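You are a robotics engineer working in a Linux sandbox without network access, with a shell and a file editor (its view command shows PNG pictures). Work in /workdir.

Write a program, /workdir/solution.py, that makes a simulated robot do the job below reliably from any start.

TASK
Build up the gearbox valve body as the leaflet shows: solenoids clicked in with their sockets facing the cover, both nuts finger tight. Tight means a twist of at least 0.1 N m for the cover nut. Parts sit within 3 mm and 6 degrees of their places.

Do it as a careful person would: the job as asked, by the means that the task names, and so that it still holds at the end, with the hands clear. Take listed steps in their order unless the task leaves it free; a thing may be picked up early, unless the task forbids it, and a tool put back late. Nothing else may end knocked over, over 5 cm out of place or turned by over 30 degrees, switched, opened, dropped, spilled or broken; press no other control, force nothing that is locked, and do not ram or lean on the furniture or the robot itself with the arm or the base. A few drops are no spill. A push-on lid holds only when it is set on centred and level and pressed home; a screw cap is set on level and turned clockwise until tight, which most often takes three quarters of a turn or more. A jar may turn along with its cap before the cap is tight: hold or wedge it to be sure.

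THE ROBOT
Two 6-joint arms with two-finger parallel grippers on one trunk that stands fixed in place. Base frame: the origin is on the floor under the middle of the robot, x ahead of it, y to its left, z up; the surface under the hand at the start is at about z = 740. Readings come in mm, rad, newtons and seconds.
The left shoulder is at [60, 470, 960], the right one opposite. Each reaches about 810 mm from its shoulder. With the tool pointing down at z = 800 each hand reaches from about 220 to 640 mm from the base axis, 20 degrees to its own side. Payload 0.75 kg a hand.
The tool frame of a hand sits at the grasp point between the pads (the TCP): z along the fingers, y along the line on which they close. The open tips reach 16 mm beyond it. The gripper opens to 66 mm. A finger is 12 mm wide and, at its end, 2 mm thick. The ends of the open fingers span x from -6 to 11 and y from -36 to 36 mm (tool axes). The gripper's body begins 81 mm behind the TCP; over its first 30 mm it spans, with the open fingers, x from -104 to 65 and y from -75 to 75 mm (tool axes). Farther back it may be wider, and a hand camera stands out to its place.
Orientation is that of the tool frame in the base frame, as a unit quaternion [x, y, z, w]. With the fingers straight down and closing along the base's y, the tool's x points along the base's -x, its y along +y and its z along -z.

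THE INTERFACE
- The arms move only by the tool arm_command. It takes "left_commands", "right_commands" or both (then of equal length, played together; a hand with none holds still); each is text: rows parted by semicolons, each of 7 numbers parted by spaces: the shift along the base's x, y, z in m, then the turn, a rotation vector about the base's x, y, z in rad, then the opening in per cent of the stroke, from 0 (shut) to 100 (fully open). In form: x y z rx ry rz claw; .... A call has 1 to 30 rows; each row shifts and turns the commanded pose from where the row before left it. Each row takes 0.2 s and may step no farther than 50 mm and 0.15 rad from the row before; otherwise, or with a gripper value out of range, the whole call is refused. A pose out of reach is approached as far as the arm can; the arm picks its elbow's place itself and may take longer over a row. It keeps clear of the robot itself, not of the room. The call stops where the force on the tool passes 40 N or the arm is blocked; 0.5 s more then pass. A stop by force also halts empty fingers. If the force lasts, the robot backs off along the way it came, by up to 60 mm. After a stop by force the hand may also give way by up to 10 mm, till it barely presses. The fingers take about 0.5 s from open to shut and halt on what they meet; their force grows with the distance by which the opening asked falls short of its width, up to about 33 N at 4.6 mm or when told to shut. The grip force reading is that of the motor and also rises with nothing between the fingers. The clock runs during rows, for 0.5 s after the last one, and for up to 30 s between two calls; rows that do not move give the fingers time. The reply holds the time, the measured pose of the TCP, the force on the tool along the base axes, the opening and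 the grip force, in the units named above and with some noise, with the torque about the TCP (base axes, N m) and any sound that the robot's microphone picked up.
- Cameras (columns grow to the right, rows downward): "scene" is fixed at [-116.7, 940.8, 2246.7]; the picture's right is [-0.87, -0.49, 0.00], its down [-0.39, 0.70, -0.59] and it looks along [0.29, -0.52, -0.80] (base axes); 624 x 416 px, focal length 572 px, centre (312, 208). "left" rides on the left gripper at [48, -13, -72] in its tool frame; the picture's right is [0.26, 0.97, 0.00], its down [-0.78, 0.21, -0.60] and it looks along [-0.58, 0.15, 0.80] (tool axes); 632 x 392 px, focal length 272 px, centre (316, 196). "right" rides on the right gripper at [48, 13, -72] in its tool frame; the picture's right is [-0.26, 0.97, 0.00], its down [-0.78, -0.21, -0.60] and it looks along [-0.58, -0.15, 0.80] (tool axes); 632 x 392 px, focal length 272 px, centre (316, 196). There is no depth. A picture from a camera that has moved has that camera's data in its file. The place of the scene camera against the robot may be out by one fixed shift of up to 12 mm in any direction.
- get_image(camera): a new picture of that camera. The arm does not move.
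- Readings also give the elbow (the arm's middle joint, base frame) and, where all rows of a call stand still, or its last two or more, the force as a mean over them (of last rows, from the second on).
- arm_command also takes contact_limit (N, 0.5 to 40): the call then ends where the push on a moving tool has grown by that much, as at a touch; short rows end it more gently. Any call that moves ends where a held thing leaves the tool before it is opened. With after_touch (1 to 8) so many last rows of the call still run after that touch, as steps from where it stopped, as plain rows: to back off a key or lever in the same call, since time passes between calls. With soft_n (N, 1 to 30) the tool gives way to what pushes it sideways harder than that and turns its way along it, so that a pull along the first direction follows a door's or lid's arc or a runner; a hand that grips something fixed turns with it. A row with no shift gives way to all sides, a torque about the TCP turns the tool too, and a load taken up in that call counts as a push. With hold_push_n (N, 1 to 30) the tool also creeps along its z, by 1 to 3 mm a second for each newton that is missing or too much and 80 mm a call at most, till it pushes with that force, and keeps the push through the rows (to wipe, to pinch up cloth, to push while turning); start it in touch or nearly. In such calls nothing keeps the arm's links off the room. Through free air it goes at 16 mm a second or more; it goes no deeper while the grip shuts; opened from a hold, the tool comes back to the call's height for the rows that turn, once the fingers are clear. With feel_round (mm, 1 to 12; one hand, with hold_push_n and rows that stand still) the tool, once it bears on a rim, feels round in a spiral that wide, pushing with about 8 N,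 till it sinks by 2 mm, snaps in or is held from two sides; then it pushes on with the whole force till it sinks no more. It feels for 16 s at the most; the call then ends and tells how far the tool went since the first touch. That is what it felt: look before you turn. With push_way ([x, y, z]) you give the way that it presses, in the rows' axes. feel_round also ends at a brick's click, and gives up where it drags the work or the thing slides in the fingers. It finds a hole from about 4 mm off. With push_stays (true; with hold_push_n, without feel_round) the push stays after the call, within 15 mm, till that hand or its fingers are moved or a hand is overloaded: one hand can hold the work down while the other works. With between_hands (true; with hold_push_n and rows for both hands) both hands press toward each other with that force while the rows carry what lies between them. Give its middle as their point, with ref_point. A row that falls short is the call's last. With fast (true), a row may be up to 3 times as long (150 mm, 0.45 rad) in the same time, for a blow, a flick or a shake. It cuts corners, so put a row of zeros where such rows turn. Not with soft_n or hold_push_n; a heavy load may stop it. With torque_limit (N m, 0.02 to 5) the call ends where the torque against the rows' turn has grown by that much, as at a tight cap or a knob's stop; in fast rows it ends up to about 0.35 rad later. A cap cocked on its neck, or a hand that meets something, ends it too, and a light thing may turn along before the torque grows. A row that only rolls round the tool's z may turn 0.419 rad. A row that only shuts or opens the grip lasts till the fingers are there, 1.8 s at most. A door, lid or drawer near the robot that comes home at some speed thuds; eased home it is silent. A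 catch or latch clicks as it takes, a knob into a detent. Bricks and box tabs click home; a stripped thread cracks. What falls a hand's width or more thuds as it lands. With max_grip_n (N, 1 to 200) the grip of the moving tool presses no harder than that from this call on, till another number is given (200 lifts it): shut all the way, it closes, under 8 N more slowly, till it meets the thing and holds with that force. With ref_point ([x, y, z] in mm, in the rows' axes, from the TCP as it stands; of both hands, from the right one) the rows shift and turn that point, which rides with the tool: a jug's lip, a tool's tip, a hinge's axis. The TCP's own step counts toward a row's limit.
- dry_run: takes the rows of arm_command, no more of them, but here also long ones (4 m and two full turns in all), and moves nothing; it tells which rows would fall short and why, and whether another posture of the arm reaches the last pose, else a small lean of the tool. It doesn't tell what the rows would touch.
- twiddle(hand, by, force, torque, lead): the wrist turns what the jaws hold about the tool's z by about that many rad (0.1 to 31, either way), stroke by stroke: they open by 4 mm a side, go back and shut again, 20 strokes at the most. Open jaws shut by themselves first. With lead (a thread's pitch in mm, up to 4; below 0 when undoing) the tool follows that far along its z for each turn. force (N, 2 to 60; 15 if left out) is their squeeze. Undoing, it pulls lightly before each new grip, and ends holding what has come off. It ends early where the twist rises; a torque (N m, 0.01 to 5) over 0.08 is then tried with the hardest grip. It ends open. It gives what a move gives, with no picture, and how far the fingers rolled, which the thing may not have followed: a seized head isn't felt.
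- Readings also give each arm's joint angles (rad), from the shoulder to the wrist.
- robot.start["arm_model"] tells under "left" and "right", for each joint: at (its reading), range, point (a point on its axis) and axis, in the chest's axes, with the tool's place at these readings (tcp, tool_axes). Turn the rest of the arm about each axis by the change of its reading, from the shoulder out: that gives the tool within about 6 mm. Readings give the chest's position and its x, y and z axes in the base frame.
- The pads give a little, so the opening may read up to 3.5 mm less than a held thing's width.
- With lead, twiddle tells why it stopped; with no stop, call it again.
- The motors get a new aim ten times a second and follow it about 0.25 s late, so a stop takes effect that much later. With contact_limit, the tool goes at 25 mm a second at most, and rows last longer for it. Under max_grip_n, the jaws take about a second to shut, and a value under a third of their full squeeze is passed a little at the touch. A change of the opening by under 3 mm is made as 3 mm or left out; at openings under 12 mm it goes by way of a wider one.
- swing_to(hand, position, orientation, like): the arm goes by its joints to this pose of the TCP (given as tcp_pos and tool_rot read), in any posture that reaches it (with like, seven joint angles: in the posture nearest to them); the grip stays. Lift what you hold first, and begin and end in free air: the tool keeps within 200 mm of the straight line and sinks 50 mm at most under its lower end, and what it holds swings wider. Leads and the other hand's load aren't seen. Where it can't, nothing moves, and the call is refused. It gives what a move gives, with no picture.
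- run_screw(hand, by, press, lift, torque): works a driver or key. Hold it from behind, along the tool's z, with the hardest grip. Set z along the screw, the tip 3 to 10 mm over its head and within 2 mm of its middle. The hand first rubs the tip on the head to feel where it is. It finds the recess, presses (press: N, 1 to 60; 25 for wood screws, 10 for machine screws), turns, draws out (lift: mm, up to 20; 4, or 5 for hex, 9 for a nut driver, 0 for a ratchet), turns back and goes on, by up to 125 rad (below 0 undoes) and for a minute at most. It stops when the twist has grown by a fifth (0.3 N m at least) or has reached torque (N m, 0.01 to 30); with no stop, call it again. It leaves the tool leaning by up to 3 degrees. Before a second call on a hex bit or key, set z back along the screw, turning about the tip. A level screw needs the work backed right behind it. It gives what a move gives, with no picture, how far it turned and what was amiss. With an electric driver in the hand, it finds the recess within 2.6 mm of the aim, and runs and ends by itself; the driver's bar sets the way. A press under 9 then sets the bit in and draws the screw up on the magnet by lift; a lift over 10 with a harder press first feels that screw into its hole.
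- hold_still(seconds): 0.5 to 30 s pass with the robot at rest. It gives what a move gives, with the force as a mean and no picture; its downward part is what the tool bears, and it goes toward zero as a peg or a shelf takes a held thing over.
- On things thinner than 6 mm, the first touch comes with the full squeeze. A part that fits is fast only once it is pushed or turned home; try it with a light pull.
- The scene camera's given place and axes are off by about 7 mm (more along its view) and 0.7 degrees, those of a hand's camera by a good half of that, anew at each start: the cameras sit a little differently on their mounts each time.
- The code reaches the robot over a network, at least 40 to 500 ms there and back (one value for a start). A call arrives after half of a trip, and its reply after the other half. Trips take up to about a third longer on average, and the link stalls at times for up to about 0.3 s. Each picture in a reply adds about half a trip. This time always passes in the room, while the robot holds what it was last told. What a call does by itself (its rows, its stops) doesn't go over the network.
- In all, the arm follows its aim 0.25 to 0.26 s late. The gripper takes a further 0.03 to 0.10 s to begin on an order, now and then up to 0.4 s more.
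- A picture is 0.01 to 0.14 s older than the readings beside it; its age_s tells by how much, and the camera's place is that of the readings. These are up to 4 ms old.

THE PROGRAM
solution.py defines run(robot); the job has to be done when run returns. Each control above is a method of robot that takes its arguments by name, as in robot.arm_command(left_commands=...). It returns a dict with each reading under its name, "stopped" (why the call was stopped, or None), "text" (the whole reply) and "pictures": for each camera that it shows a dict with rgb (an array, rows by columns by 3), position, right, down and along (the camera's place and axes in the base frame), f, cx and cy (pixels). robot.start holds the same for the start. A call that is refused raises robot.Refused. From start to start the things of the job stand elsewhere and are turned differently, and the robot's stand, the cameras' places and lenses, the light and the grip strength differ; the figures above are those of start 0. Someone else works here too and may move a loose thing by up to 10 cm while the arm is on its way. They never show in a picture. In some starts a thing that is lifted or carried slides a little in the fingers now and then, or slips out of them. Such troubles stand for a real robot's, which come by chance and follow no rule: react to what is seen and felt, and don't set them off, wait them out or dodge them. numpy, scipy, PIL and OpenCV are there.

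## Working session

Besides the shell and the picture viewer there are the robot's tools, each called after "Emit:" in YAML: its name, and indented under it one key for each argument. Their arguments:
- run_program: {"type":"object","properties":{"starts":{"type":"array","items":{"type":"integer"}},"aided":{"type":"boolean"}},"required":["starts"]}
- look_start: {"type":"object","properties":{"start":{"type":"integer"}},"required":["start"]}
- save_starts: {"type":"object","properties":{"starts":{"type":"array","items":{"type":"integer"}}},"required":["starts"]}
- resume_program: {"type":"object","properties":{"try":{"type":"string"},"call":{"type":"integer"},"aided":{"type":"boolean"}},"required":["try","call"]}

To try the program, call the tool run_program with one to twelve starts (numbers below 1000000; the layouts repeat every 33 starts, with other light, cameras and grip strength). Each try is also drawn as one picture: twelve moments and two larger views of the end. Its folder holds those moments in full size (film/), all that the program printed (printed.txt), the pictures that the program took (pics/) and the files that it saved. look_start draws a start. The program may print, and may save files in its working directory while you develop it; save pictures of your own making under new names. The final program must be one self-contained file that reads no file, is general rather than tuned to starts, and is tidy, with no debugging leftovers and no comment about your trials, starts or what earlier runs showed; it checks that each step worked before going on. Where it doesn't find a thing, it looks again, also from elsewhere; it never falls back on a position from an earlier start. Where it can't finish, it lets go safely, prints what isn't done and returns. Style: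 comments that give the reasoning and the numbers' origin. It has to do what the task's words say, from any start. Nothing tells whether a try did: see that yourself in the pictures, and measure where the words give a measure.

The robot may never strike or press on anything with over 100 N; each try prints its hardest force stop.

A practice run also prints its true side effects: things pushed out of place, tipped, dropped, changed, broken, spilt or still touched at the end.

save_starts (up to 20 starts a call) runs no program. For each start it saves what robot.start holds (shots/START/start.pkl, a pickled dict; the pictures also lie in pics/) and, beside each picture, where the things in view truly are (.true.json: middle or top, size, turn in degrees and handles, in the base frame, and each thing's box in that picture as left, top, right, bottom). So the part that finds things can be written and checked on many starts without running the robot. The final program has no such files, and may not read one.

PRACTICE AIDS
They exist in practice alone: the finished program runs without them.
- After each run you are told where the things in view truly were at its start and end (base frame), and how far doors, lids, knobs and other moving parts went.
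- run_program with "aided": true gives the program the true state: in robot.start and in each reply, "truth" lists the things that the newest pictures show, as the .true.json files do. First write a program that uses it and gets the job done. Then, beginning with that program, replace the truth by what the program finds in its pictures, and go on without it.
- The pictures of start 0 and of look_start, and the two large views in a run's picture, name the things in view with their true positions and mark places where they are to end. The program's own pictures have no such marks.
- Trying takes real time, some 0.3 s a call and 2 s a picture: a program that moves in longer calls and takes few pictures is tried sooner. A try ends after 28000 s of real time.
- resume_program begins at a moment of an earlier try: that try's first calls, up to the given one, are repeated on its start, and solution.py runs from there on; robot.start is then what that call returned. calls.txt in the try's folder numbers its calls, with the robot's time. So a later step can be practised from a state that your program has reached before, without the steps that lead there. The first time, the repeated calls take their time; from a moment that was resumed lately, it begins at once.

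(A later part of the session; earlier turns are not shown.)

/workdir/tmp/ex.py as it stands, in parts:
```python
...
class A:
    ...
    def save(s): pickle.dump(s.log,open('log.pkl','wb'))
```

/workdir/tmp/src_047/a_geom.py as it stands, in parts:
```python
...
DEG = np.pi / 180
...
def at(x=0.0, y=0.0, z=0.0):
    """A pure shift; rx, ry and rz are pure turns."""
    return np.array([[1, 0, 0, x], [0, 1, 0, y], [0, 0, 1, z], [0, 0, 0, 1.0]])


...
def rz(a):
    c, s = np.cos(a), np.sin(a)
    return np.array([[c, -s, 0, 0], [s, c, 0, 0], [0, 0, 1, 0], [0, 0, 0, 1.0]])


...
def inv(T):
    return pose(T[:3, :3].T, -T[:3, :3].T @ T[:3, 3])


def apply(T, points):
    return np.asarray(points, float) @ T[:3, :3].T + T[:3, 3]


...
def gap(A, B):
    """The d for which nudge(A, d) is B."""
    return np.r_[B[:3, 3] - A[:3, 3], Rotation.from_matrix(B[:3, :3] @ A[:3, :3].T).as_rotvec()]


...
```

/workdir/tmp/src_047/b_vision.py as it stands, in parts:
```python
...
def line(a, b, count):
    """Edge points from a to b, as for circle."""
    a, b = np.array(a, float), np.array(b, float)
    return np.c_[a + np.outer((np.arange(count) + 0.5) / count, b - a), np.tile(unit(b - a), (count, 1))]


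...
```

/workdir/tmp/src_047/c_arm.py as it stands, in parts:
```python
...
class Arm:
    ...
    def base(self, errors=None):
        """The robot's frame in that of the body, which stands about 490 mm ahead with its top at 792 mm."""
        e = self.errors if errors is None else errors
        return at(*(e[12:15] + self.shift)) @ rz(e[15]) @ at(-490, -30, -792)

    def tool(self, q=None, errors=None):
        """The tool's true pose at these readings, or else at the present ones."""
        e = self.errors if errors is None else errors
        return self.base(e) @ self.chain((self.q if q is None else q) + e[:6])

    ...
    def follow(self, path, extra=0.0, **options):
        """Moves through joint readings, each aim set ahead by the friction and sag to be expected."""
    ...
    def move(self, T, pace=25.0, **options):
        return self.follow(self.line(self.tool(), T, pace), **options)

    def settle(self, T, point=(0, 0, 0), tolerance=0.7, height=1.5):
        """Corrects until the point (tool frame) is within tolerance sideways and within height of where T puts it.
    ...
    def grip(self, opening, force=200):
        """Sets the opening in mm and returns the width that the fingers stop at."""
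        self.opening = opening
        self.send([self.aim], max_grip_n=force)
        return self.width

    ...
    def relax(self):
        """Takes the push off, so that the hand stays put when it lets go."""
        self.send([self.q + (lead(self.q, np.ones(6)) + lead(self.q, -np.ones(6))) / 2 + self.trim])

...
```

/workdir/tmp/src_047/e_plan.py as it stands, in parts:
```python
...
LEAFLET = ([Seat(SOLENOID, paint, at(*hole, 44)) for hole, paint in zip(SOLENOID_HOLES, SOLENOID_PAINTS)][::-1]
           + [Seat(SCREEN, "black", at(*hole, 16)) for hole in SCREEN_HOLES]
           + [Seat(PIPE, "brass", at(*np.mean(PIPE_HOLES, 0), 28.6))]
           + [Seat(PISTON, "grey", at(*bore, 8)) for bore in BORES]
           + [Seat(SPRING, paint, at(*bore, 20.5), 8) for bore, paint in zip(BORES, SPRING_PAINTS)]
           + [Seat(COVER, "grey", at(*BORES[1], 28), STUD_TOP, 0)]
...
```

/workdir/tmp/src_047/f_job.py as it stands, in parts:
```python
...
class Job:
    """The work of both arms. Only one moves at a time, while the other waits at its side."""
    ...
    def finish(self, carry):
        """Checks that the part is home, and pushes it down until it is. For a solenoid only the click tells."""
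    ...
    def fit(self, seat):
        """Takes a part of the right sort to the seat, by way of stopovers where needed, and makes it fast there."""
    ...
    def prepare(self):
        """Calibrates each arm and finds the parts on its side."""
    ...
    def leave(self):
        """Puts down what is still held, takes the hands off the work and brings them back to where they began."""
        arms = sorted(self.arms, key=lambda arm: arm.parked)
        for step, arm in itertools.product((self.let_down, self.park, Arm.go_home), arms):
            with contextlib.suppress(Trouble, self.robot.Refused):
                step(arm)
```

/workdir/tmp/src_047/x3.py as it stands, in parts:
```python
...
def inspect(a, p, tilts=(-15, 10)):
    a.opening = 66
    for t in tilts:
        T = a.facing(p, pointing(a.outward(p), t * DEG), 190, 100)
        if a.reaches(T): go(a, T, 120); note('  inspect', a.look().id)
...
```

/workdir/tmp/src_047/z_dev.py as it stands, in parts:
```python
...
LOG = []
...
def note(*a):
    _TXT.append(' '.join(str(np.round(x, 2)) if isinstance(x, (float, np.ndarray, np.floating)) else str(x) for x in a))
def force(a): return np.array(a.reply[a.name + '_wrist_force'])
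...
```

View /workdir/tmp/a.png

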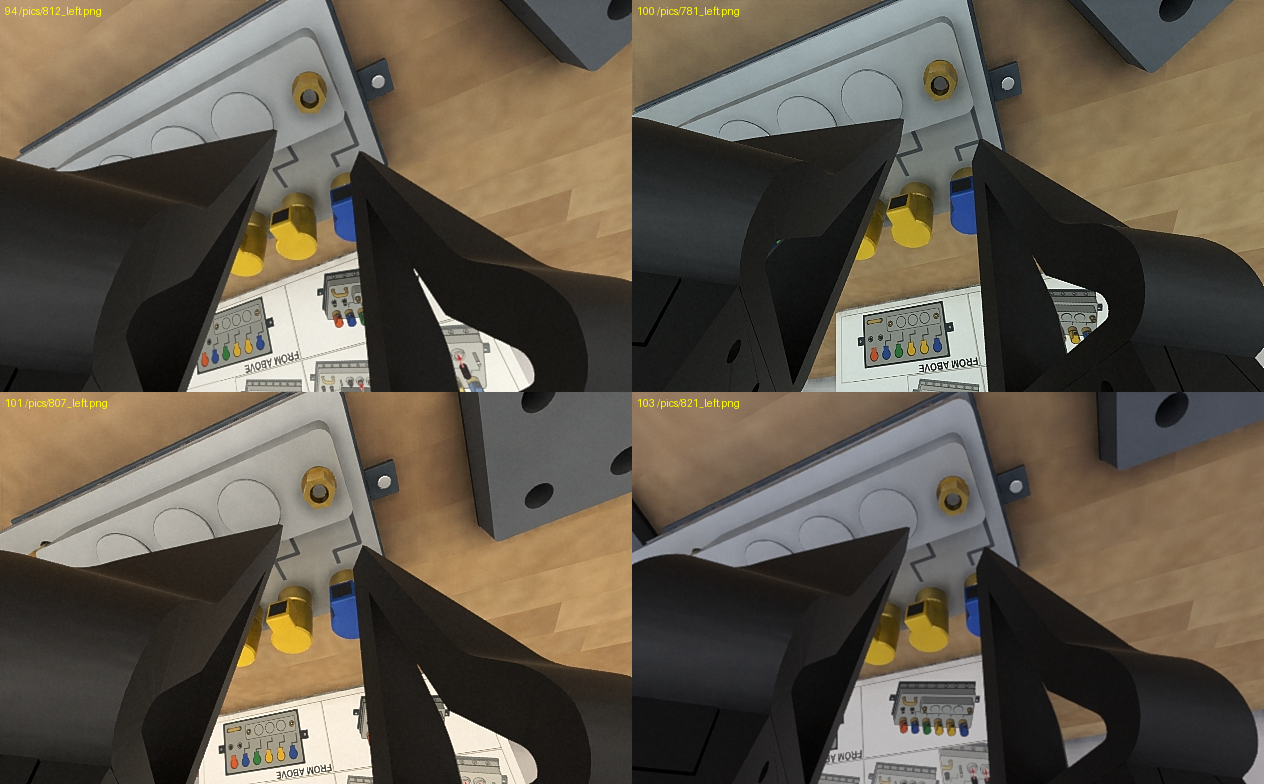

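```bash
cd /workdir; ls runs/047_start97/pics/*.png | sed 's/.*\///' | tr '\n' ' ' | cut -c1-900; echo; sed -n 1160,1290p solution.py; grep -n "^LEAFLET" -A12 solution.py
```

```text
000_left.png 000_right.png 000_scene.png 005_left.png 007_left.png 010_left.png 012_left.png 015_left.png 017_left.png 020_left.png 022_left.png 025_left.png 027_left.png 030_left.png 033_left.png 036_left.png 039_left.png 043_right.png 046_right.png 048_right.png 051_right.png 053_right.png 056_right.png 058_right.png 060_right.png 063_right.png 065_right.png 068_right.png 070_right.png 073_right.png 075_right.png 079_left.png 094_left.png 100_left.png 113_left.png 128_left.png 133_left.png 143_left.png 158_left.png 165_left.png 167_left.png 175_left.png 186_left.png 200_left.png 208_left.png 210_left.png 222_left.png 234_left.png 246_left.png 254_left.png 263_left.png 276_left.png 284_left.png 295_right.png 304_right.png 314_right.png 322_right.png 324_right.png 334_right.png 338_right.png 346_right.png 349_right.png 357_right.png 368_right.png 377_right.png 379_right.png 400_right.png

    def strain(self, arm, poses, opening, skip=None):
        """A cost for having the hand at each of the poses: about 1 for each thing that is slightly awkward."""
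        q, reach = (np.array(column) for column in zip(*map(arm.joints, poses)))
        # Towards a straight elbow or wrist the arm follows less exactly, and the shoulder needs room to correct.
        excess = np.c_[(reach - 560) / 15, (0.7 - q[:, 4]) / 0.2, (q[:, 1] - 1.14) / 0.03]
        cost = (np.maximum(excess, 0) ** 2).sum(1) + (q[:, 5] / 2) ** 2
        cost[(q < JOINT_LOW).any(1) | (q > JOINT_HIGH).any(1)] = np.inf
        cost[(reach > LONGEST_REACH - 1) | (q[:, 4] + arm.errors[4] < JOINT_LOW[4])] = np.inf
        for T in self.shunned:  # anything within about 7 degrees and 12 mm counts as the same pose
            cost += 6 * (abs(np.array(poses) - T)[:, :3] < [0.12, 0.12, 0.12, 12]).all((1, 2))
        live = np.flatnonzero(np.isfinite(cost))
        if len(live):
            fingers, hand = (np.array([apply(poses[i], points) for i in live])
                             for points in (finger_points(opening), HAND_POINTS))
            # The tips have to come close to what the part stands on, so their last 8 mm are not counted.
            fingers[..., 2] = np.maximum(fingers[..., 2], fingers[..., 2].min(1, keepdims=True) + 8)
            fingers = self.clearance(fingers, skip).min(1)
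            stand = (apply(inv(arm.base()), hand)[..., ::2] - STAND).max(-1)
            hand = np.min([self.clearance(hand, skip), hand[..., 2] - TABLE, stand], (0, 2))
            # The fingers should keep 5 mm clear and the rest of the hand, whose shape is known less well, 15 mm.
            cost[live] += (np.maximum(5 - fingers, 0) / 1.5) ** 2 + (np.maximum(15 - hand, 0) / 4) ** 2
            cost[live[(fingers < -2) | (hand < 2)]] = np.inf
        return cost

    def grips(self, arm, part, T, room):
        """For each way to grip the part, the least cost of having it at T, and the turn of the part that gives it."""
        kind = part.kind
        hands = [inv(kind.hold(*grip)) for grip in kind.grips]
        poses = [T @ rz(turn) @ hand for hand in hands for turn in kind.turns()]
        if kind is NUT and T[2, 3] > 0:
            poses = [arm.tipped(A, T[:3, 3]) for A in poses]
        cost = self.strain(arm, poses, kind.width + 2 * room, part).reshape(len(hands), -1)
        if kind is NUT and T is part.T:
            cost += np.tile([0, 1.5, np.inf, 1.5], 6)  # pads that meet two corners do not turn it
        return cost.min(1), kind.turns()[cost.argmin(1)]


# An arm takes a part to a seat in one grip. hold is the part's pose in the tool frame and width that between the
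# pads; first and last are turns that make no difference to the part, at the start and at the seat.
Carry = collections.namedtuple("Carry", "cost arm part seat hold width first last dragged")


def best_carry(arm, part, start, seat, taking, leaving):
    """The best carry from the pose start to the seat, given the costs of the grips at both ends."""
    kind = part.kind
    azimuth, tilt, lean, shift = kind.grips.T
    # An upright, square and central grip holds best; each divisor is how much of the opposite is slightly awkward.
    cost = taking[0] + leaving[0] + (tilt / (20 * DEG)) ** 2 + (lean / (13 * DEG)) ** 4
    cost += (shift / (50 if kind is COVER else kind.size / 3)) ** 2
    dragged = kind is COVER and seat.flat
    if kind is SOLENOID:
        cost += (azimuth / (18 * DEG)) ** 4
    if kind is COVER and not dragged:
        # It weighs about 5 N, all that the shoulder can raise at 600 mm, and hangs level only in a square grip.
        cost += (max(0, np.linalg.norm(start[:2, 3] - apply(arm.base(), arm.shoulder)[:2]) - 570) / 8) ** 2
        cost[(lean != 0) | (shift != 0)] = np.inf
    if not seat.flat:
        cost[(shift != 0) | (tilt > 0) & (kind is NUT)] = np.inf
    best = cost.argmin()
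    first, last = rz(taking[1][best]), rz((taking if dragged or part.leans() else leaving)[1][best])
    return Carry(cost[best], arm, part, seat, kind.hold(*kind.grips[best]), kind.width, first, last, dragged)


def stopovers(bench, arms, part):
    """Free places where a part can be stood to change arms or grip.

    These are vacant holes for a solenoid, places that the cover can be dragged to, and else a row in front of the body.
    """
    kind = part.kind
    if kind is SOLENOID:
        return [Seat(kind, part.paint, seat.T) for seat in LEAFLET
                if seat.kind is kind and seat.paint != part.paint and bench.vacant(seat, part)]
    foot = np.vstack([circle(x, y + side * half, 3 - kind.height, across + radius, 12)[:, :3]
                      for x, y, across, half, radius, _, _ in kind.solids for side in np.linspace(-0.8, 0.8, 7)])
    if kind is not COVER:
        seats = [Seat(kind, part.paint, at(-165, y, TABLE + kind.height), TABLE) for y in range(-120, 121, 40)]
        return [seat for seat in seats if bench.clearance(apply(seat.T, foot), part).min() > 20]
    seats = []
    for azimuth in arms[0].outward(part.T[:3, 3]) + np.arange(-50, 31, 20) * DEG:
        for way in range(25, 201, 25):
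            place = at(*(part.T[:2, 3] - way * rz(azimuth)[:2, 0]), TABLE + kind.height)
            seat = Seat(kind, part.paint, place @ rz(heading(part.T)), TABLE)
            if bench.clearance(apply(seat.T, foot), part).min() < 10:
                break
            seats.append(seat)
    return seats


def plan(bench, arms, parts, seat):
    """The next carry of one of the parts: straight to the seat, or to a stopover where that is much easier.

    Its cost is that of the whole way. A part that leans in a hole is first stood up in it.
    """
    @functools.lru_cache(None)
    def grips(arm, part, place):
        return bench.grips(arm, part, place.T, part.kind.room if place is part or part.kind is COVER else 3)

    def best(part, start, goal):
        return cheapest(best_carry(arm, part, start.T, goal, grips(arm, part, start), grips(arm, part, goal))
                        for arm in arms)

    if any(map(Part.leans, parts)):
        return cheapest(best(part, part, part.hole) for part in filter(Part.leans, parts))
    options = [best(part, part, seat) for part in parts]
    if cheapest(options).cost > STOPOVER_COST:
        part = min(parts, key=lambda part: min(grips(arm, part, part)[0].min() for arm in arms))
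        for stop in stopovers(bench, arms, part):
            first = best(part, part, stop)
            way = np.linalg.norm(gap(part.T, stop.T)[:2]) * first.dragged
            # Each further stopover costs four times as much, so that a part is not passed to and fro.
            cost = first.cost + best(part, stop, seat).cost + way / 50 + STOPOVER_COST * 4 ** part.stops
            options.append(first._replace(cost=cost))
    return cheapest(options)


def cheapest(carries):
    return min(carries, key=lambda carry: carry.cost, default=None)


SWINGS = np.r_[-TILTS[8:0:-1], TILTS]  # tilts for turning a part over; beyond -40 degrees the housing meets the bench


def hands(bench, arm, part, point, floor, azimuths, width):
    """Poses for holding a fallen part at a point, with each of the azimuths and SWINGS, and their costs."""
    poses = [at(*point) @ pointing(azimuth, tilt) @ at(-part.kind.pad, 0, -11.4)
             for azimuth in azimuths for tilt in SWINGS]
    tips = [(-0.4, 0, 16.3), (9.4, 0, 16.3)]
    poses = np.array([at(z=max(0, floor + 2 - apply(T, tips)[:, 2].min())) @ T for T in poses])
    tilting = np.tile((SWINGS / (45 * DEG)) ** 4, len(azimuths))
    return poses, bench.strain(arm, poses, width + 2 * part.kind.room, part) + tilting

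1087:LEAFLET = ([Seat(SOLENOID, paint, at(*hole, 44)) for hole, paint in zip(SOLENOID_HOLES, SOLENOID_PAINTS)][::-1]
1088-           + [Seat(SCREEN, "black", at(*hole, 16)) for hole in SCREEN_HOLES]
1089-           + [Seat(PIPE, "brass", at(*np.mean(PIPE_HOLES, 0), 28.6))]
1090-           + [Seat(PISTON, "grey", at(*bore, 8)) for bore in BORES]
1091-           + [Seat(SPRING, paint, at(*bore, 20.5), 8) for bore, paint in zip(BORES, SPRING_PAINTS)]
1092-           + [Seat(COVER, "grey", at(*BORES[1], 28), STUD_TOP, 0)]
1093-           + [Seat(NUT, "brass", at(*stud, 41), STUD_TOP, 28) for stud in STUDS])
1094-
1095-# The body as an obstacle: the block, its foot plate, the lugs of that, and the studs.
1096-BODY = [post(2.7, 0, 8, TABLE, 0, (64, 127)), post(2.7, 0, 4, TABLE, -25, (78, 143)),
1097-        post(2.7, 0, 4, TABLE, -38, (12, 162)), *(post(*stud, 4, 0, STUD_TOP) for stud in STUDS)]
1098-HOPELESS_COST = 80.0  # at this cost the fingers all but touch something, or the arm is at its limits
1099-STOPOVER_COST = 4.0  # a second grip and release weigh as much as four slightly awkward things (see Bench.strain)
```

```bash
cd /workdir; grep -n "class Solenoid" -A32 solution.py; sed -n 800,860p solution.py; cat tmp/q5.py; cat tmp/sum.sh
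```

```text
860:class Solenoid(Kind):
861-    """The socket points along -x."""
862-
863-    period, stored, floor = 2 * np.pi, TABLE + 74, TABLE + 30
864-    width, depth, azimuths = 28, 18, np.arange(-20, 21, 5) * DEG  # turned farther, a pad meets the socket
865-    side, push, span, stands = "left", 28.0, 8.0, False
866-    solids = [post(0, 0, 14, -44, 0), post(0, 0, 8, -66, 0), post(-14, 0, 1, -18, 0, (7.6, 6.6))]
867-    marks = [(ring(0, 10, 12), None, 0.95), (spots((-19, 5, 0), (-19, -5, 0), (-15, 0, 0)), None, 0.95),
868-             (np.vstack([ring(0, 17, 12)[[0, 1, 2, 3, 9, 10, 11], :3],
869-                         spots((-19, 12, 0), (-19, -12, 0), (-26, 0, 0))]), None, -0.75)]
870-
871-    def outline(self, eye):
872-        """The cap with its socket, the brass can under it, and the stem with two black seals."""
873-        top = ring(0, 12.6, 44)
874-        edges = [top[top[:, 0] > -9.5], polygon([(-13, 7.7), (-23, 7.7), (-23, -7.7), (-13, -7.7)], 0.5, 5),
875-                 barrel(eye, 13.7, -2, -42), rim(eye, -26.7, 13.7), rim(eye, -42.4, 13.5),
876-                 barrel(eye, 7.8, -46, -64), rim(eye, -65.6, 7.5)]
877-        edges += [rim(eye, z, 8) for z in (-50.7, -58.6, -60.5)]
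878-        if eye[0] < -35:  # the black face of the socket shows
879-            edges += [line((-23.2, -5, z), (-23.2, 5, z), 5) for z in (-3, -14)]
880-            edges += [line((-23.2, y, -4), (-23.2, y, -13), 4) for y in (-5.9, 5.9)]
881-        return edges
882-
883-
884-class Screen(Kind):
885-    """A black cap on a tube of brass mesh."""
886-
887-    stored, floor, width, depth = TABLE + 46, TABLE + 18, 14, 14
888-    proof = 0.62  # an empty hole explains half of its short outline
889-    solids = [post(0, 0, 7, -40, 0)]
890-    marks = [(ring(0, 4, 8), None, 0.95), (ring(-19, 5, 16), "mesh", 0.25), (ring(-19, 14, 16), "mesh", -0.85)]
891-
892-    def outline(self, eye):
        normal = blur * edge_normals(view, T, edges)[2]
        uv = view.project(places[:, None] + edges[:, :3] @ np.swapaxes(R, -1, -2))
        step = np.nan_to_num(np.linalg.norm(sample(view.rgb, uv + normal) - sample(view.rgb, uv - normal), axis=2))
        return (step / (step + 30)).mean(1)

    def track(self, view, guess, cov, floor=-np.inf):
        """Fits the part near a guess. Random samples come first, as rings that lie close together trap a plain fit."""
        root, rng, best = np.linalg.cholesky(cov), np.random.default_rng(0), np.zeros(6)
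        for scale, blur in ((1.0, 2.0), (0.35, 1.2)):
            samples = np.vstack([best, best + scale * rng.normal(size=(400, 6))])
            d = samples @ root.T
            R = Rotation.from_rotvec(d[:, 3:]).as_matrix() @ guess[:3, :3]
            score = self.contrast(view, nudge(guess, d[0]), floor, R, guess[:3, 3] + d[:, :3], blur)
            best = samples[(score - 0.002 * (samples ** 2).sum(1)).argmax()]
        return Fit(view, view.rgb, lambda T: self.edges(view, T, floor), lambda slope, level: slope > 6,
                   guess, cov, (3, 2, 2), nudge(guess, root @ best))

    def sureness(self, view, paint, fit):
        """The quality of a fit from close by, where the fingers may hide some of the paint."""
        points, own, share = self.marks[0]
        places = apply(fit.T, points[:, :3])
        places = places[~behind_fingers(view, places) & view.shows(view.project(places))]
        shown = sample(painted(view, own or paint), view.project(places)[None]).mean() if len(places) else share
        return fit.share * min(1, shown / share + 0.4)

    def find(self, view, paint, top, floor, clearance=None):
        """Fits of the parts whose tops are at this height; with clearance, only where something lies under them."""
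        xs, ys = (np.arange(-300, 300, 2.0) + middle for middle in view.T[:2, 3] + [130, 0])
        places = np.stack(np.meshgrid(xs, ys, [top]), -1).reshape(-1, 3)
        # Beyond 420 mm a nut is less than nine pixels wide.
        places = places[view.shows(view.project(places)) & (np.linalg.norm(places - view.T[:3, 3], axis=1) < 420)]
        # The first mark looks the same at any turn, so it can weed out places before turns are tried.
        places = places[self.likeness(view, paint, np.eye(3), places, 1) > 0.5]
        if clearance:
            places = places[clearance(places + [0, 0, floor - top - 1]) < 0]
        turns = [rz(a) for a in (np.arange(0, self.period, min(0.25, 5 / self.size)) if self.period else [0.0])]
        scores = np.array([self.likeness(view, paint, R[:3, :3], places) for R in turns])
        fits = []
        while scores.size and scores.max() > 0.55 and len(fits) < 10:
            peak = places[scores.max(0).argmax()]
            near, options = np.linalg.norm(places - peak, axis=1) < self.size + 12, []
            for R, score in zip(turns, scores):
                live = np.flatnonzero(near & (score > 0.4))
                if len(live):
                    value = self.contrast(view, at(*peak) @ R, floor, R[:3, :3], places[live], 1.5)
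                    value = value * np.sqrt(score[live])
                    options.append((value.max(), at(*places[live[value.argmax()]]) @ R))
            guess = max(options, key=lambda option: option[0])[1]
            turn = 3 / self.size if self.period else 0.01
            fit = self.track(view, guess, spread(2, 2, 1.2, 0.005, 0.005, turn), floor)
            # A finger would pass for a dark mark.
            hidden = any(behind_fingers(view, apply(fit.T, points[:, :3])).any()
                         for points, own, _ in self.marks if own == "dark")
            fit.quality = 0 if hidden else fit.share * self.likeness(view, paint, fit.T[:3, :3], fit.T[None, :3, 3])[0]
            fits.append(fit)
            covered = near & (np.linalg.norm(places - guess[:3, 3], axis=1) < self.size + 12)
            scores[:, covered | (places == peak).all(1)] = 0
        return fits


class Solenoid(Kind):
from d import *
run=sys.argv[1]; ids=list(map(int,sys.argv[2:]))
V=[v for v in views(run,[e for e in log(run) if e[0]=='view' and e[1] in ids])]
ims=[lab(u8(v,.8),v.id) for v in V]
if len(ims)%2: ims.append(0*ims[0])
cv2.imwrite('a.png',np.vstack([np.hstack(ims[i:i+2]) for i in range(0,len(ims),2)])[...,::-1])
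#!/bin/bash
for d in /workdir/runs/$1_*; do echo "== ${d##*/} snaps $(grep -c snap $d/notes.txt) tamps $(grep -c '  tamp' $d/notes.txt) tight $(grep 'tight?' $d/notes.txt | sed 's/.*, \([-0-9.]*\)\].*/\1/' | tr '\n' ' ')"; awk '/^[a-z]+ [a-z]+ (left|right)/{w=$1" "$2" "$3" "$4} /ASTRAY/{print "   ",w,$0}' $d/notes.txt | cut -c1-100; done
```

```bash
cd /workdir; python3 - <<'E'
from PIL import Image, ImageDraw
ids=(186,200,208,210,222,234,246,254)
W=Image.new('RGB',(1264,392*4))
for i,n in enumerate(ids):
    im=Image.open(f'runs/047_start97/pics/{n}_left.png').convert('RGB').resize((632,392)); ImageDraw.Draw(im).text((5,5),str(n),fill='red'); W.paste(im,(632*(i%2),392*(i//2)))
W.save('tmp/a.png')
E
sed -n 200,250p runs/047_start97/calls.txt | tr '\n' ';'
```

```text
200 299.9 s arm_command;201 300.0 s get_image;202 301.3 s arm_command;203 303.1 s arm_command;204 303.9 s arm_command;205 304.8 s arm_command;206 305.8 s arm_command;207 307.2 s arm_command;208 308.6 s arm_command;209 309.7 s arm_command;210 310.9 s arm_command;211 316.1 s arm_command;212 316.2 s get_image;213 318.0 s arm_command;214 318.8 s arm_command;215 319.6 s arm_command;216 320.5 s arm_command;217 321.3 s arm_command;218 322.9 s arm_command;219 323.0 s get_image;220 324.6 s arm_command;221 325.7 s arm_command;222 326.7 s arm_command;223 327.8 s arm_command;224 328.6 s arm_command;225 329.9 s arm_command;226 331.9 s arm_command;227 335.8 s arm_command;228 335.9 s get_image;229 337.3 s arm_command;230 339.1 s arm_command;231 339.9 s arm_command;232 340.9 s arm_command;233 342.4 s arm_command;234 343.8 s arm_command;235 344.9 s arm_command;236 345.7 s arm_command;237 346.5 s arm_command;238 347.7 s arm_command;239 352.4 s arm_command;240 352.5 s get_image;241 353.7 s arm_command;242 354.6 s arm_command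;243 355.5 s arm_command;244 356.4 s arm_command;245 357.2 s arm_command;246 358.8 s arm_command;247 359.0 s get_image;248 360.5 s arm_command;249 361.6 s arm_command;250 362.6 s arm_command;
```

View /workdir/tmp/a.png

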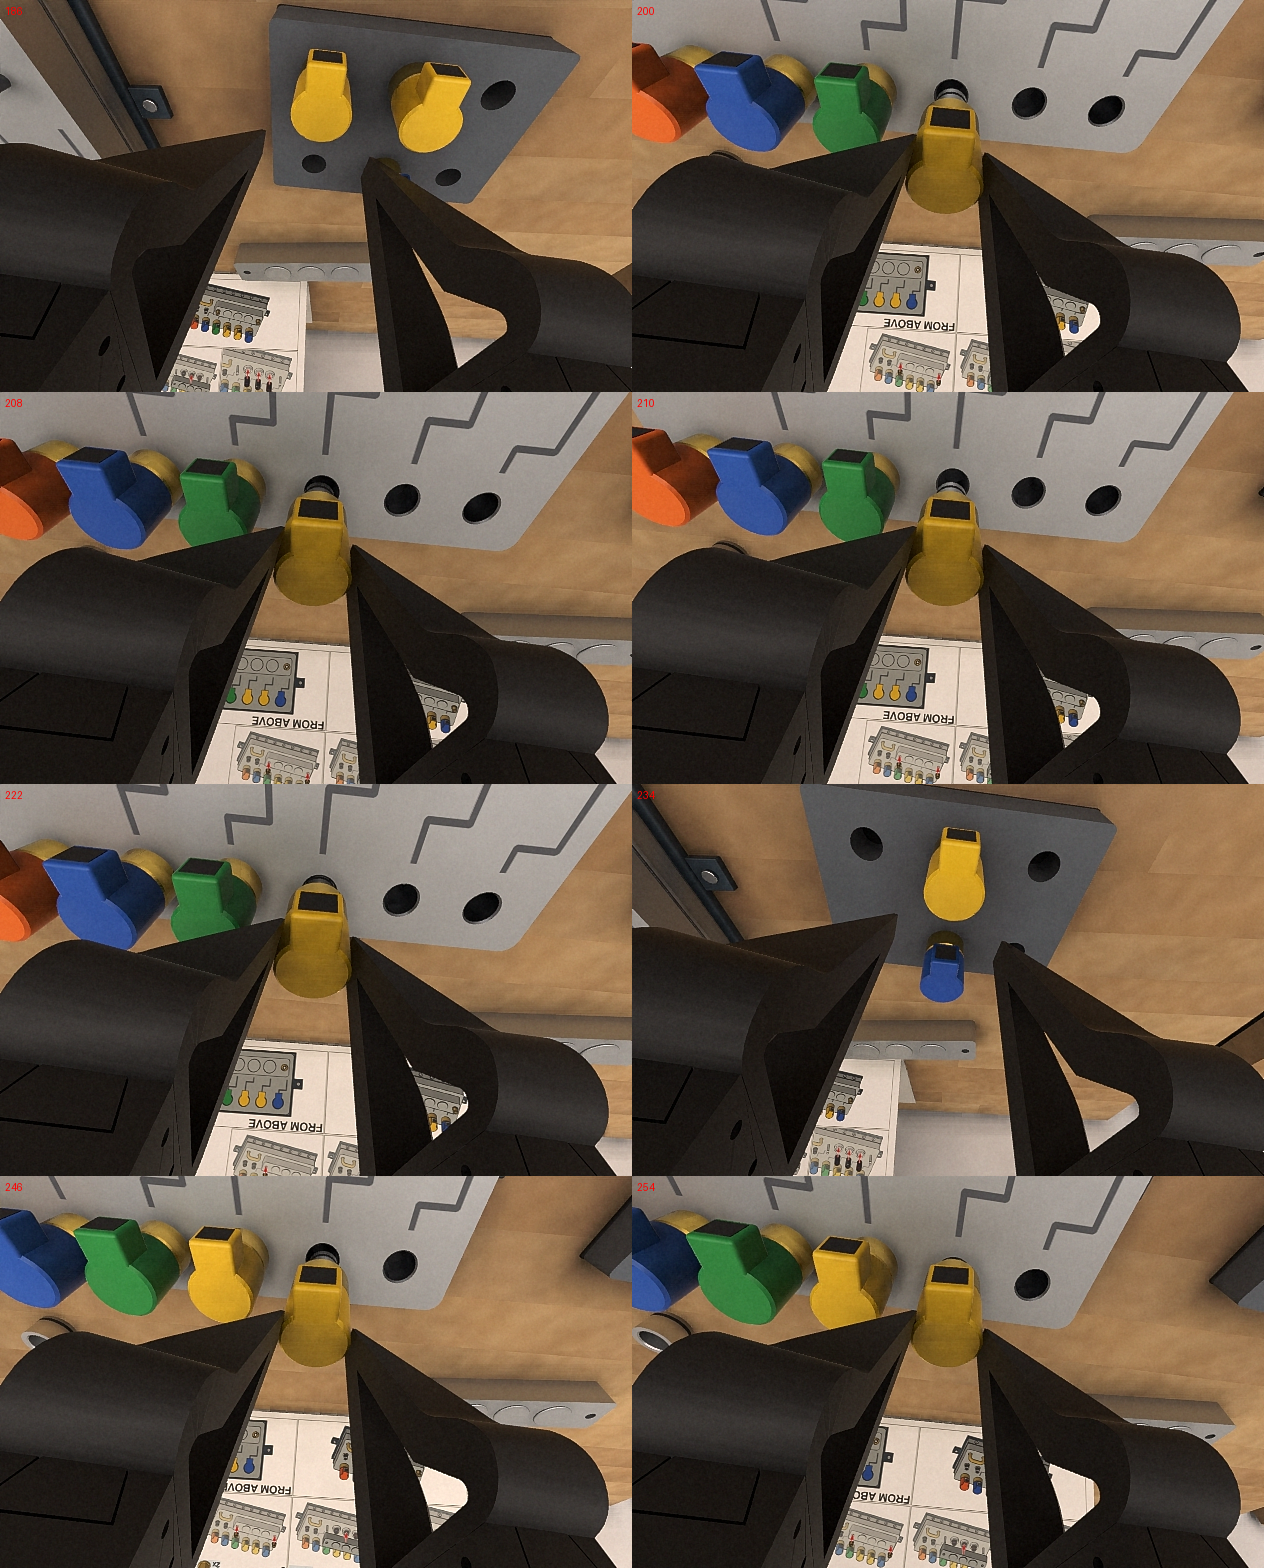

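```bash
cd /workdir; cat src/z_dev.py; echo ------; cat src/xu.py; echo ------; cat src/x7.py; echo -----; cat tmp/build.sh; cat tmp/ed.py; grep -n "def finish" -A26 src/f_job.py
```

```text
# ---- development harness
import pickle as _pickle, traceback as _tb, time as _time
np.set_printoptions(suppress=True, linewidth=220, precision=2)
LOG = []
_TXT = []
def note(*a):
    _TXT.append(' '.join(str(np.round(x, 2)) if isinstance(x, (float, np.ndarray, np.floating)) else str(x) for x in a))
def force(a): return np.array(a.reply[a.name + '_wrist_force'])
class _Rec:
    def __init__(s, robot): s._r = robot; s.start = robot.start; s.Refused = robot.Refused; s.n = 0; s.t = 0
    def __getattr__(s, k):
        f = getattr(s._r, k)
        def call(**kw):
            r = f(**kw); s.n += 1; s.t = r.get('t', s.t)
            x = [l for l in r['text'].split('\n') if not l.startswith(('t:', 'left_', 'right_', 'chest', 'left joints', 'right joints', 'taken', 'stops so far', 'truth'))]
            if x or r.get('stopped'): note('  #%d t=%.1f' % (s.n, s.t), k, r.get('stopped'), x)
            LOG.append(('call', s.n, k, kw, {a: b for a, b in r.items() if a not in ('pictures',)}))
            return r
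        return call
_look = Arm.look
def _look2(self):
    v = _look(self); v.id = self.robot.n
    LOG.append(('view', v.id, self.name, cv2.imencode('.png', np.clip(v.rgb + .5, 0, 255).astype(np.uint8))[1], v.T.copy(), v.f, self.tool(), self.width, self.q.copy(), self.errors.copy()))
    return v
Arm.look = _look2
_run = run
def run(robot):
    t0 = _time.process_time()
    try: _run(_Rec(robot))
    except BaseException: note(_tb.format_exc()); print(_tb.format_exc()[-90:])
    finally:
        note('cpu', _time.process_time() - t0)
        _pickle.dump(LOG, open('log.pkl', 'wb')); open('notes.txt', 'w').write('\n'.join(_TXT) + '\n')
------
def run(robot):
    job = Job(robot); bench = job.bench
    job.prepare()
    rng = np.random.default_rng(int(abs(robot.start['left_tcp_pos'][0]) * 10))
    todo = {}
    slide = Arm.slide
    def fumble(arm, T, start, end, point, most):
        way = 'out' if end > start else 'in'
        if todo.get('way') != way: return slide(arm, T, start, end, point, most)
        todo.clear(); part = arm.part; kind = part.kind
        mouth = part.floor if way == 'out' else (8 if kind is SPRING else 0)
        foot = apply(arm.tool(), arm.foot())[2]
        slide(arm, arm.tool(), 0, mouth - rng.uniform(2, 6) - foot, point, 20)
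        p = np.r_[point[:2], mouth]
        for _ in range(50):
            az = rng.uniform(0, 6.28); R = at(*p) @ rz(az) @ ry(rng.uniform(14, 24) * DEG) @ rz(-az) @ at(*-p)
            if bench.strain(arm, [R @ arm.tool()], kind.width + 14, part)[0] < 12: break
        else: R = np.eye(4)
        arm.move(R @ arm.tool(), 8)
        note('FUMBLE', kind.name, way, az / DEG, gap(np.eye(4), R)[3:] * 57, force(arm))
        arm.part = None; arm.grip(kind.width + 14); arm.move(at(*(40 * R[:3, 2])) @ arm.tool(), 8)
        raise Trouble('fumbled')
    Arm.slide = fumble
    for i in (1, 2, 6, 7, 8, 9, 12):
        seat = LEAFLET[i]; todo['way'] = None if i == 9 else 'out' if rng.random() < 0.45 else 'in'
        try:
            job.fit(seat); print(seat.kind.name, seat.paint, 'ok')
        except Trouble as t: print(seat.kind.name, seat.paint, t); note('FAILED', t); break
    job.leave()
------


def run(robot):
    """Fits the parts in the leaflet's order, each checked before the next, and ends with the hands clear."""
    job, done = Job(robot), 0
    try:
        job.prepare()
        LOG.append(('bench', [(p.kind.name, p.paint, p.T, p.floor) for p in job.bench.loose], job.bench.holders, [a.errors.copy() for a in job.arms]))
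        for seat in LEAFLET:
            job.fit(seat)
            done += 1
        print("The valve body is built up.")
    except (Trouble, robot.Refused) as trouble:
        # Going on would break the leaflet's order, and the cover would shut a missing part out.
        note(_tb.format_exc())
        missing = ", ".join(f"{seat.paint} {seat.kind.name}" for seat in LEAFLET[done:])
        print(f"Stopped: {trouble}. Not fitted: {missing}.")
    finally:
        job.leave()
-----
#!/bin/bash
cd /workdir/src; cat [a-h]_*.py $1 z_dev.py > ../solution.py; python3 -m py_compile ../solution.py; rm -rf ../__pycache__
def sub(f,a,b,n=1):
    s=open('/workdir/src/'+f).read(); assert s.count(a)>=1,(f,a); assert n==0 or s.count(a)==n,(f,a,s.count(a)); open('/workdir/src/'+f,'w').write(s.replace(a,b))
def span(f,a,b,new):
    s=open('/workdir/src/'+f).read(); i=s.index(a); j=s.index(b,i) if b else len(s); open('/workdir/src/'+f,'w').write(s[:i]+new+s[j:])
417:    def finish(self, carry):
418-        """Checks that the part is home, and pushes it down until it is. For a solenoid only the click tells."""
419-        arm, part, seat, kind = carry.arm, carry.part, carry.seat, carry.part.kind
420-        felt = np.inf
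421-        for tries_left in (2, 1, 0):
422-            if kind is SOLENOID and arm.snapped:
423-                return
424-            T = self.inspect(arm, seat)
425-            if T is None:
426-                raise Trouble("it is not to be seen in its place")
427-            high, turn = gap(seat.T, T)[[2, 5]]
428-            if kind is SOLENOID and abs(turn) > 4 * DEG:  # 6 degrees are allowed, and sight tells them to about 2
429-                raise Trouble("its socket faces aside")
430-            # Sight and touch each tell the height to about 1 mm, and 3 mm are allowed.
431-            if kind is not SOLENOID and (high < 1.2 or abs(felt) < 1.8):
432-                return
433-            if tries_left:  # push fits take up to 25 N, and the robot stops at 40
434-                felt = self.tamp(arm, part, seat, max(high, 0), {SOLENOID: 33, SPRING: 4}.get(kind, 25))
435-        raise Trouble("it does not go home")
436-
437-    def start_nut(self, carry):
438-        """Turns the nut onto its stud until a light pull no longer lifts it."""
439-        arm, seat = carry.arm, carry.seat
440-        say = lambda t, T: note('    ' + t, gap(T, arm.tool())[:3], arm.q[5], force(arm), arm.reply[arm.name + '_moment'], arm.width)
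441-        for touch in self.tries(carry):
442-            middle = arm.q[5]
443-            arm.follow(arm.line(at(z=4) @ touch, at(z=-4) @ touch, 4))
```

```bash
cd /workdir; sed -n 420,600p solution.py
```

```text
        """T, tipped about the point by up to 4 degrees where that spares the arm its last 20 mm of reach."""
        out = self.outward(point)
        tip = np.clip((self.joints(T)[1] - 578) / HAND, 0, 4 * DEG)
        return at(*point) @ rz(out) @ ry(-tip) @ rz(-out) @ inv(at(*point)) @ T

    def foot(self):
        """The middle of the held part's foot, in the tool frame."""
        return apply(self.hold @ self.part.kind.inner, (0, 0, -self.part.kind.upright.height))

    def jacobian(self, point):
        """Shift of a point that rides on the tool, and the tool's turn, for each joint's turn."""
        frames = [self.base() @ T for T in self.links(self.q + self.errors[:6])]
        axes = [T[:3, k] * (self.side if k == 2 else 1) for T, k in zip(frames, (2, 1, 1, 2, 1, 2))]
        return np.array([np.r_[np.cross(a, point - T[:3, 3]), a] for a, T in zip(axes, frames)]).T

    # -- moving

    def read(self, reply):
        self.reply = reply
        self.snapped |= "snap" in reply.get("text", "")
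        # The tool's pose is read more finely than the joint angles, so these are worked back from it.
        R = Rotation.from_quat(reply[self.name + "_tool_rot"]).as_matrix()
        self.q = self.unchain(pose(R, reply[self.name + "_tcp_pos"]))[0]
        self.width = reply[self.name + "_opening"]

    def swing(self, T):
        """Goes to T in free air. Unlike rows, this also tells exactly what the commanded pose is."""
        q = self.joints(T)[0]
        self.way = np.sign(q - self.q)
        self.aim = q + lead(q, self.way)
        A = self.chain(self.aim)
        self.read(self.robot.swing_to(hand=self.name, position=A[:3, 3].tolist(),
                                      orientation=Rotation.from_matrix(A[:3, :3]).as_quat().tolist()))
        self.synced = True
        return self.went()

    def go_home(self):
        if self.parked:
            self.swing(self.tool(self.home))

    def went(self):
        """Whether the last call ran through. A stop resets the commanded poses of both arms to where they then are."""
        stopped = self.reply["stopped"] or "out of reach" in self.reply["text"]
        if stopped:
            self.aim, self.synced, self.partner.synced = self.q.copy(), False, False
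        if self.part and self.width < self.gripped / 2:
            self.part, self.synced = None, False
            raise Trouble("it slipped out of the fingers")
        return not stopped

    def sync(self):
        if not self.synced:
            with contextlib.suppress(self.robot.Refused):
                self.swing(self.tool())

    def rows(self, a, b):
        """Rows from one joint aim to another, within the limits of 50 mm and 0.15 rad a row (0.419 for a pure roll)."""
        d = gap(self.chain(a), self.chain(b))
        most = 0.41 if (a[:5] == b[:5]).all() else 0.145
        if np.linalg.norm(d[:3]) < 48 and np.linalg.norm(d[3:]) < most and abs(b - a).max() < 0.5:
            return [d / [1000, 1000, 1000, 1, 1, 1]]
        return self.rows(a, (a + b) / 2) + self.rows((a + b) / 2, b)

    def send(self, aims, **options):
        """Plays joint aims as rows. Returns False where the robot stopped them or fell short."""
        claw = np.clip(100 * self.opening / STROKE, 0, 100)
        rows = [row for a, b in zip([self.aim] + aims, aims) for row in self.rows(a, b)]
        for first in range(0, len(rows), 30):
            text = ";".join(" ".join(f"{v:.6f}" for v in (*row, claw)) for row in rows[first:first + 30])
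            self.read(self.robot.arm_command(**{self.name + "_commands": text}, **options))
            if not self.went():
                return False
        self.aim = aims[-1]
        return True

    def follow(self, path, extra=0.0, **options):
        """Moves through joint readings, each aim set ahead by the friction and sag to be expected."""
        aims, last = [], self.q
        for q in path:
            moving = abs(q - last) > 0.0015
            self.way, last = np.where(moving, np.sign(q - last), self.way), np.where(moving, q, last)
            aims.append(q + lead(q, self.way) + self.trim + extra)
        return self.send(aims, **options)

    def line(self, start, end, pace):
        """A straight way in steps of about pace mm; a turn of 1 rad counts as 250 mm."""
        d = gap(start, end)
        length = max(np.linalg.norm(d[:3]), 250 * np.linalg.norm(d[3:]))
        return [self.joints(nudge(start, u * d))[0] for u in eased(length, pace)]

    def arc(self, start, end, pace):
        """A way that is straight in the joints, and so stays within reach."""
        a, b = self.joints(start)[0], self.joints(end)[0]
        length = max(np.linalg.norm(gap(start, end)[:3]), 250 * abs(b - a).max())
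        return [a + u * (b - a) for u in eased(length, pace)]

    def move(self, T, pace=25.0, **options):
        return self.follow(self.line(self.tool(), T, pace), **options)

    def settle(self, T, point=(0, 0, 0), tolerance=0.7, height=1.5):
        """Corrects until the point (tool frame) is within tolerance sideways and within height of where T puts it.

        Each move scatters by about half a millimetre, and by more far out, so the tolerances widen with each try.
        """
        for ease in 1.12 ** np.arange(12):
            now = self.tool()
            miss = np.r_[apply(T, point) - apply(now, point), gap(now, T)[3:]]
            if max(np.hypot(*miss[:2]) / tolerance, abs(miss[2]) / height, np.linalg.norm(miss[3:]) / 0.02) < ease:
                return True
            # Damped, since the aims scatter by some mrad in a way that hardly moves the tool.
            J = self.jacobian(apply(now, point)) * np.array([1, 1, 0.5, 60, 60, 60])[:, None]
            step = np.linalg.solve(J.T @ J + 50.0 ** 2 * np.eye(6), J.T @ (miss * [1, 1, 0.5, 60, 60, 60]))
            self.way = np.where(abs(step) > [0.0005, 0.002, 0.001, 0.001, 0.001, 0.002], np.sign(step), self.way)
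            self.trim = np.clip(self.trim + 0.5 * step, -0.03, 0.03)
            q = self.joints(T)[0]
            if not self.send([q + lead(q, self.way) + self.trim]):
                break
        return False

    def slide(self, T, start, end, point, most):
        """Moves T's height from start to end while a part in the hand runs in its hole through the point.

        An aim that runs ahead of a soft arm also pushes sideways and wedges the part. So each step is short and
        begins where the hand has got to, and where it sticks a straight force is added, up to most newtons.
        """
        way, force = np.sign(end - start), 0.0
        for _ in range(12):
            here = gap(T, self.tool())[2]
            if way * (end - here) < 2.5:
                return True
            there = here + np.clip(end - here, -12, 12)
            went = self.follow(self.line(at(z=here) @ T, at(z=there) @ T, 5), self.give(point, -way * force))
            stuck = way * (gap(T, self.tool())[2] - here) < 0.3 * abs(there - here)
            if not went or stuck and force >= most:
                break
            force = min(most, force + 5) if stuck else max(0.0, force - 5)
        return False

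    def roll(self, angle, pace=0.4, **options):
        """Turns the last joint alone to this reading."""
        angles = np.linspace(self.aim[5], angle, 2 + int(abs(angle - self.aim[5]) / pace))[1:]
        return self.send([np.r_[self.aim[:5], a] for a in angles], **options)

    def grip(self, opening, force=200):
        """Sets the opening in mm and returns the width that the fingers stop at."""
        self.opening = opening
        self.send([self.aim], max_grip_n=force)
        return self.width

    def give(self, point, force):
        """How far the joints give under a downward push of this force at the point."""
        return self.jacobian(np.array(point, float))[:3].T @ [0, 0, -force] / 1000 / STIFFNESS

    def press(self, T, point, force):
        """Aims beyond T by just what the joints give under that force, so that the push is straight down."""
        q = self.joints(T)[0]
        return self.send([q + lead(q, self.way) + self.trim + self.give(point, force)] * 2)

    def relax(self):
        """Takes the push off, so that the hand stays put when it lets go."""
        self.send([self.q + (lead(self.q, np.ones(6)) + lead(self.q, -np.ones(6))) / 2 + self.trim])

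    # -- looking

    def look(self):
        picture = self.robot.get_image(camera=self.name)["pictures"][self.name]
        tool, centre = self.tool(), (picture["cx"], picture["cy"])
        return View(picture["rgb"] / self.tint, picture["f"], centre, tool @ self.camera(), tool, self.width)

    def facing(self, point, attitude, distance, row=110.0):
        """The tool pose with this attitude that shows the point in that picture row, which the fingers leave free."""
        ray = unit(np.array([0, (row - 196) / 272, 1]))  # the nominal centre and focal length are near enough
        return at(*(np.array(point) - apply(attitude @ self.camera(), distance * ray))) @ attitude

    def learn(self, view, fit):
        """Takes a sight of the body into the calibration and moves the view to where it then stands."""
        # The readings are good to about 0.25 mm and 1.2 mrad at the tool.
        lever = np.eye(6)
        lever[:3, 3:] = np.cross(np.eye(3), fit.T[:3, 3] - self.tool()[:3, 3]).T
        cov = 0.3 * fit.cov + lever @ np.diag([0.25 ** 2] * 3 + [0.0012 ** 2] * 3) @ lever.T
        seen, below = inv(view.T) @ fit.T, np.r_[view.tool[:2, 3], 0]
```

```bash
cd /workdir; cat > src/xv.py <<'E'
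def run(robot):
    job = Job(robot); bench = job.bench
    job.prepare()
    rng = np.random.default_rng(int(abs(robot.start['left_tcp_pos'][0]) * 10))
    insert = Job.insert; finish = Job.finish; todo = {}
    def skew(self, carry, home):
        if home and 'a' in todo: carry = carry._replace(last=rz(todo.pop('a')))
        return insert(self, carry, home)
    def true(seat, arm):
        r = [e for e in LOG if e[0] == 'call' and e[2] == 'get_image'][-1][4]
        note(str(r['truth'])[:0])
        p = apply(inv(arm.base()), seat.T[:3, 3])
        todo['raw'] = r['truth']
        c = [t for t in r['truth'] if 'solenoid' in str(t.get('name', t))[:40] and 'middle' in t]
        c = [t for t in c if np.hypot(*(np.array(t['middle'][:2]) - p[:2])) < 18]
        return [{k: v for k, v in t.items() if 'turn' in k or k == 'middle'} for t in c]
    def fin(self, carry):
        arm, seat = carry.arm, carry.seat
        note('AL snapped', arm.snapped)
        for k in range(3):
            T = self.inspect(arm, seat)
            turn = gap(seat.T, T)[5] if T is not None else np.nan
            note('AL seen', k, turn / DEG, true(seat, arm), robot.n)
            if not abs(turn) > 3 * DEG or k == 2: break
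            A, B = seat.T @ rz(turn) @ inv(carry.hold), seat.T @ inv(carry.hold)
            arm.opening = 40
            arm.move(at(z=22) @ A, 10); arm.settle(at(z=22) @ A, (4.3, 0, 12), 1.5, 3)
            arm.move(A, 6); arm.settle(A, (4.3, 0, 12), 1, 1)
            arm.grip(0)
            arm.follow(arm.line(A, B, 5))
            note('AL twisted', gap(B, arm.tool()) * [1, 1, 1, 57, 57, 57], force(arm), arm.reply[arm.name + '_moment'], arm.width)
            arm.relax(); arm.grip(36); arm.move(at(z=38) @ arm.tool(), 8)
        return finish(self, carry)
    Job.insert, Job.finish = skew, fin
    for seat, a in zip(LEAFLET[:6], rng.permutation([0, 5, -6, 8, -10, 14])):
        todo['a'] = a * DEG; note('AL skew', a)
        try: job.fit(seat); print(seat.kind.name, seat.paint, 'ok')
        except Trouble as t: print(seat.kind.name, seat.paint, t); note('FAILED', t); break
    note(str(todo.get('raw'))[:600])
    job.leave()
E
tmp/build.sh xv.py
```

```text
(no output)
```

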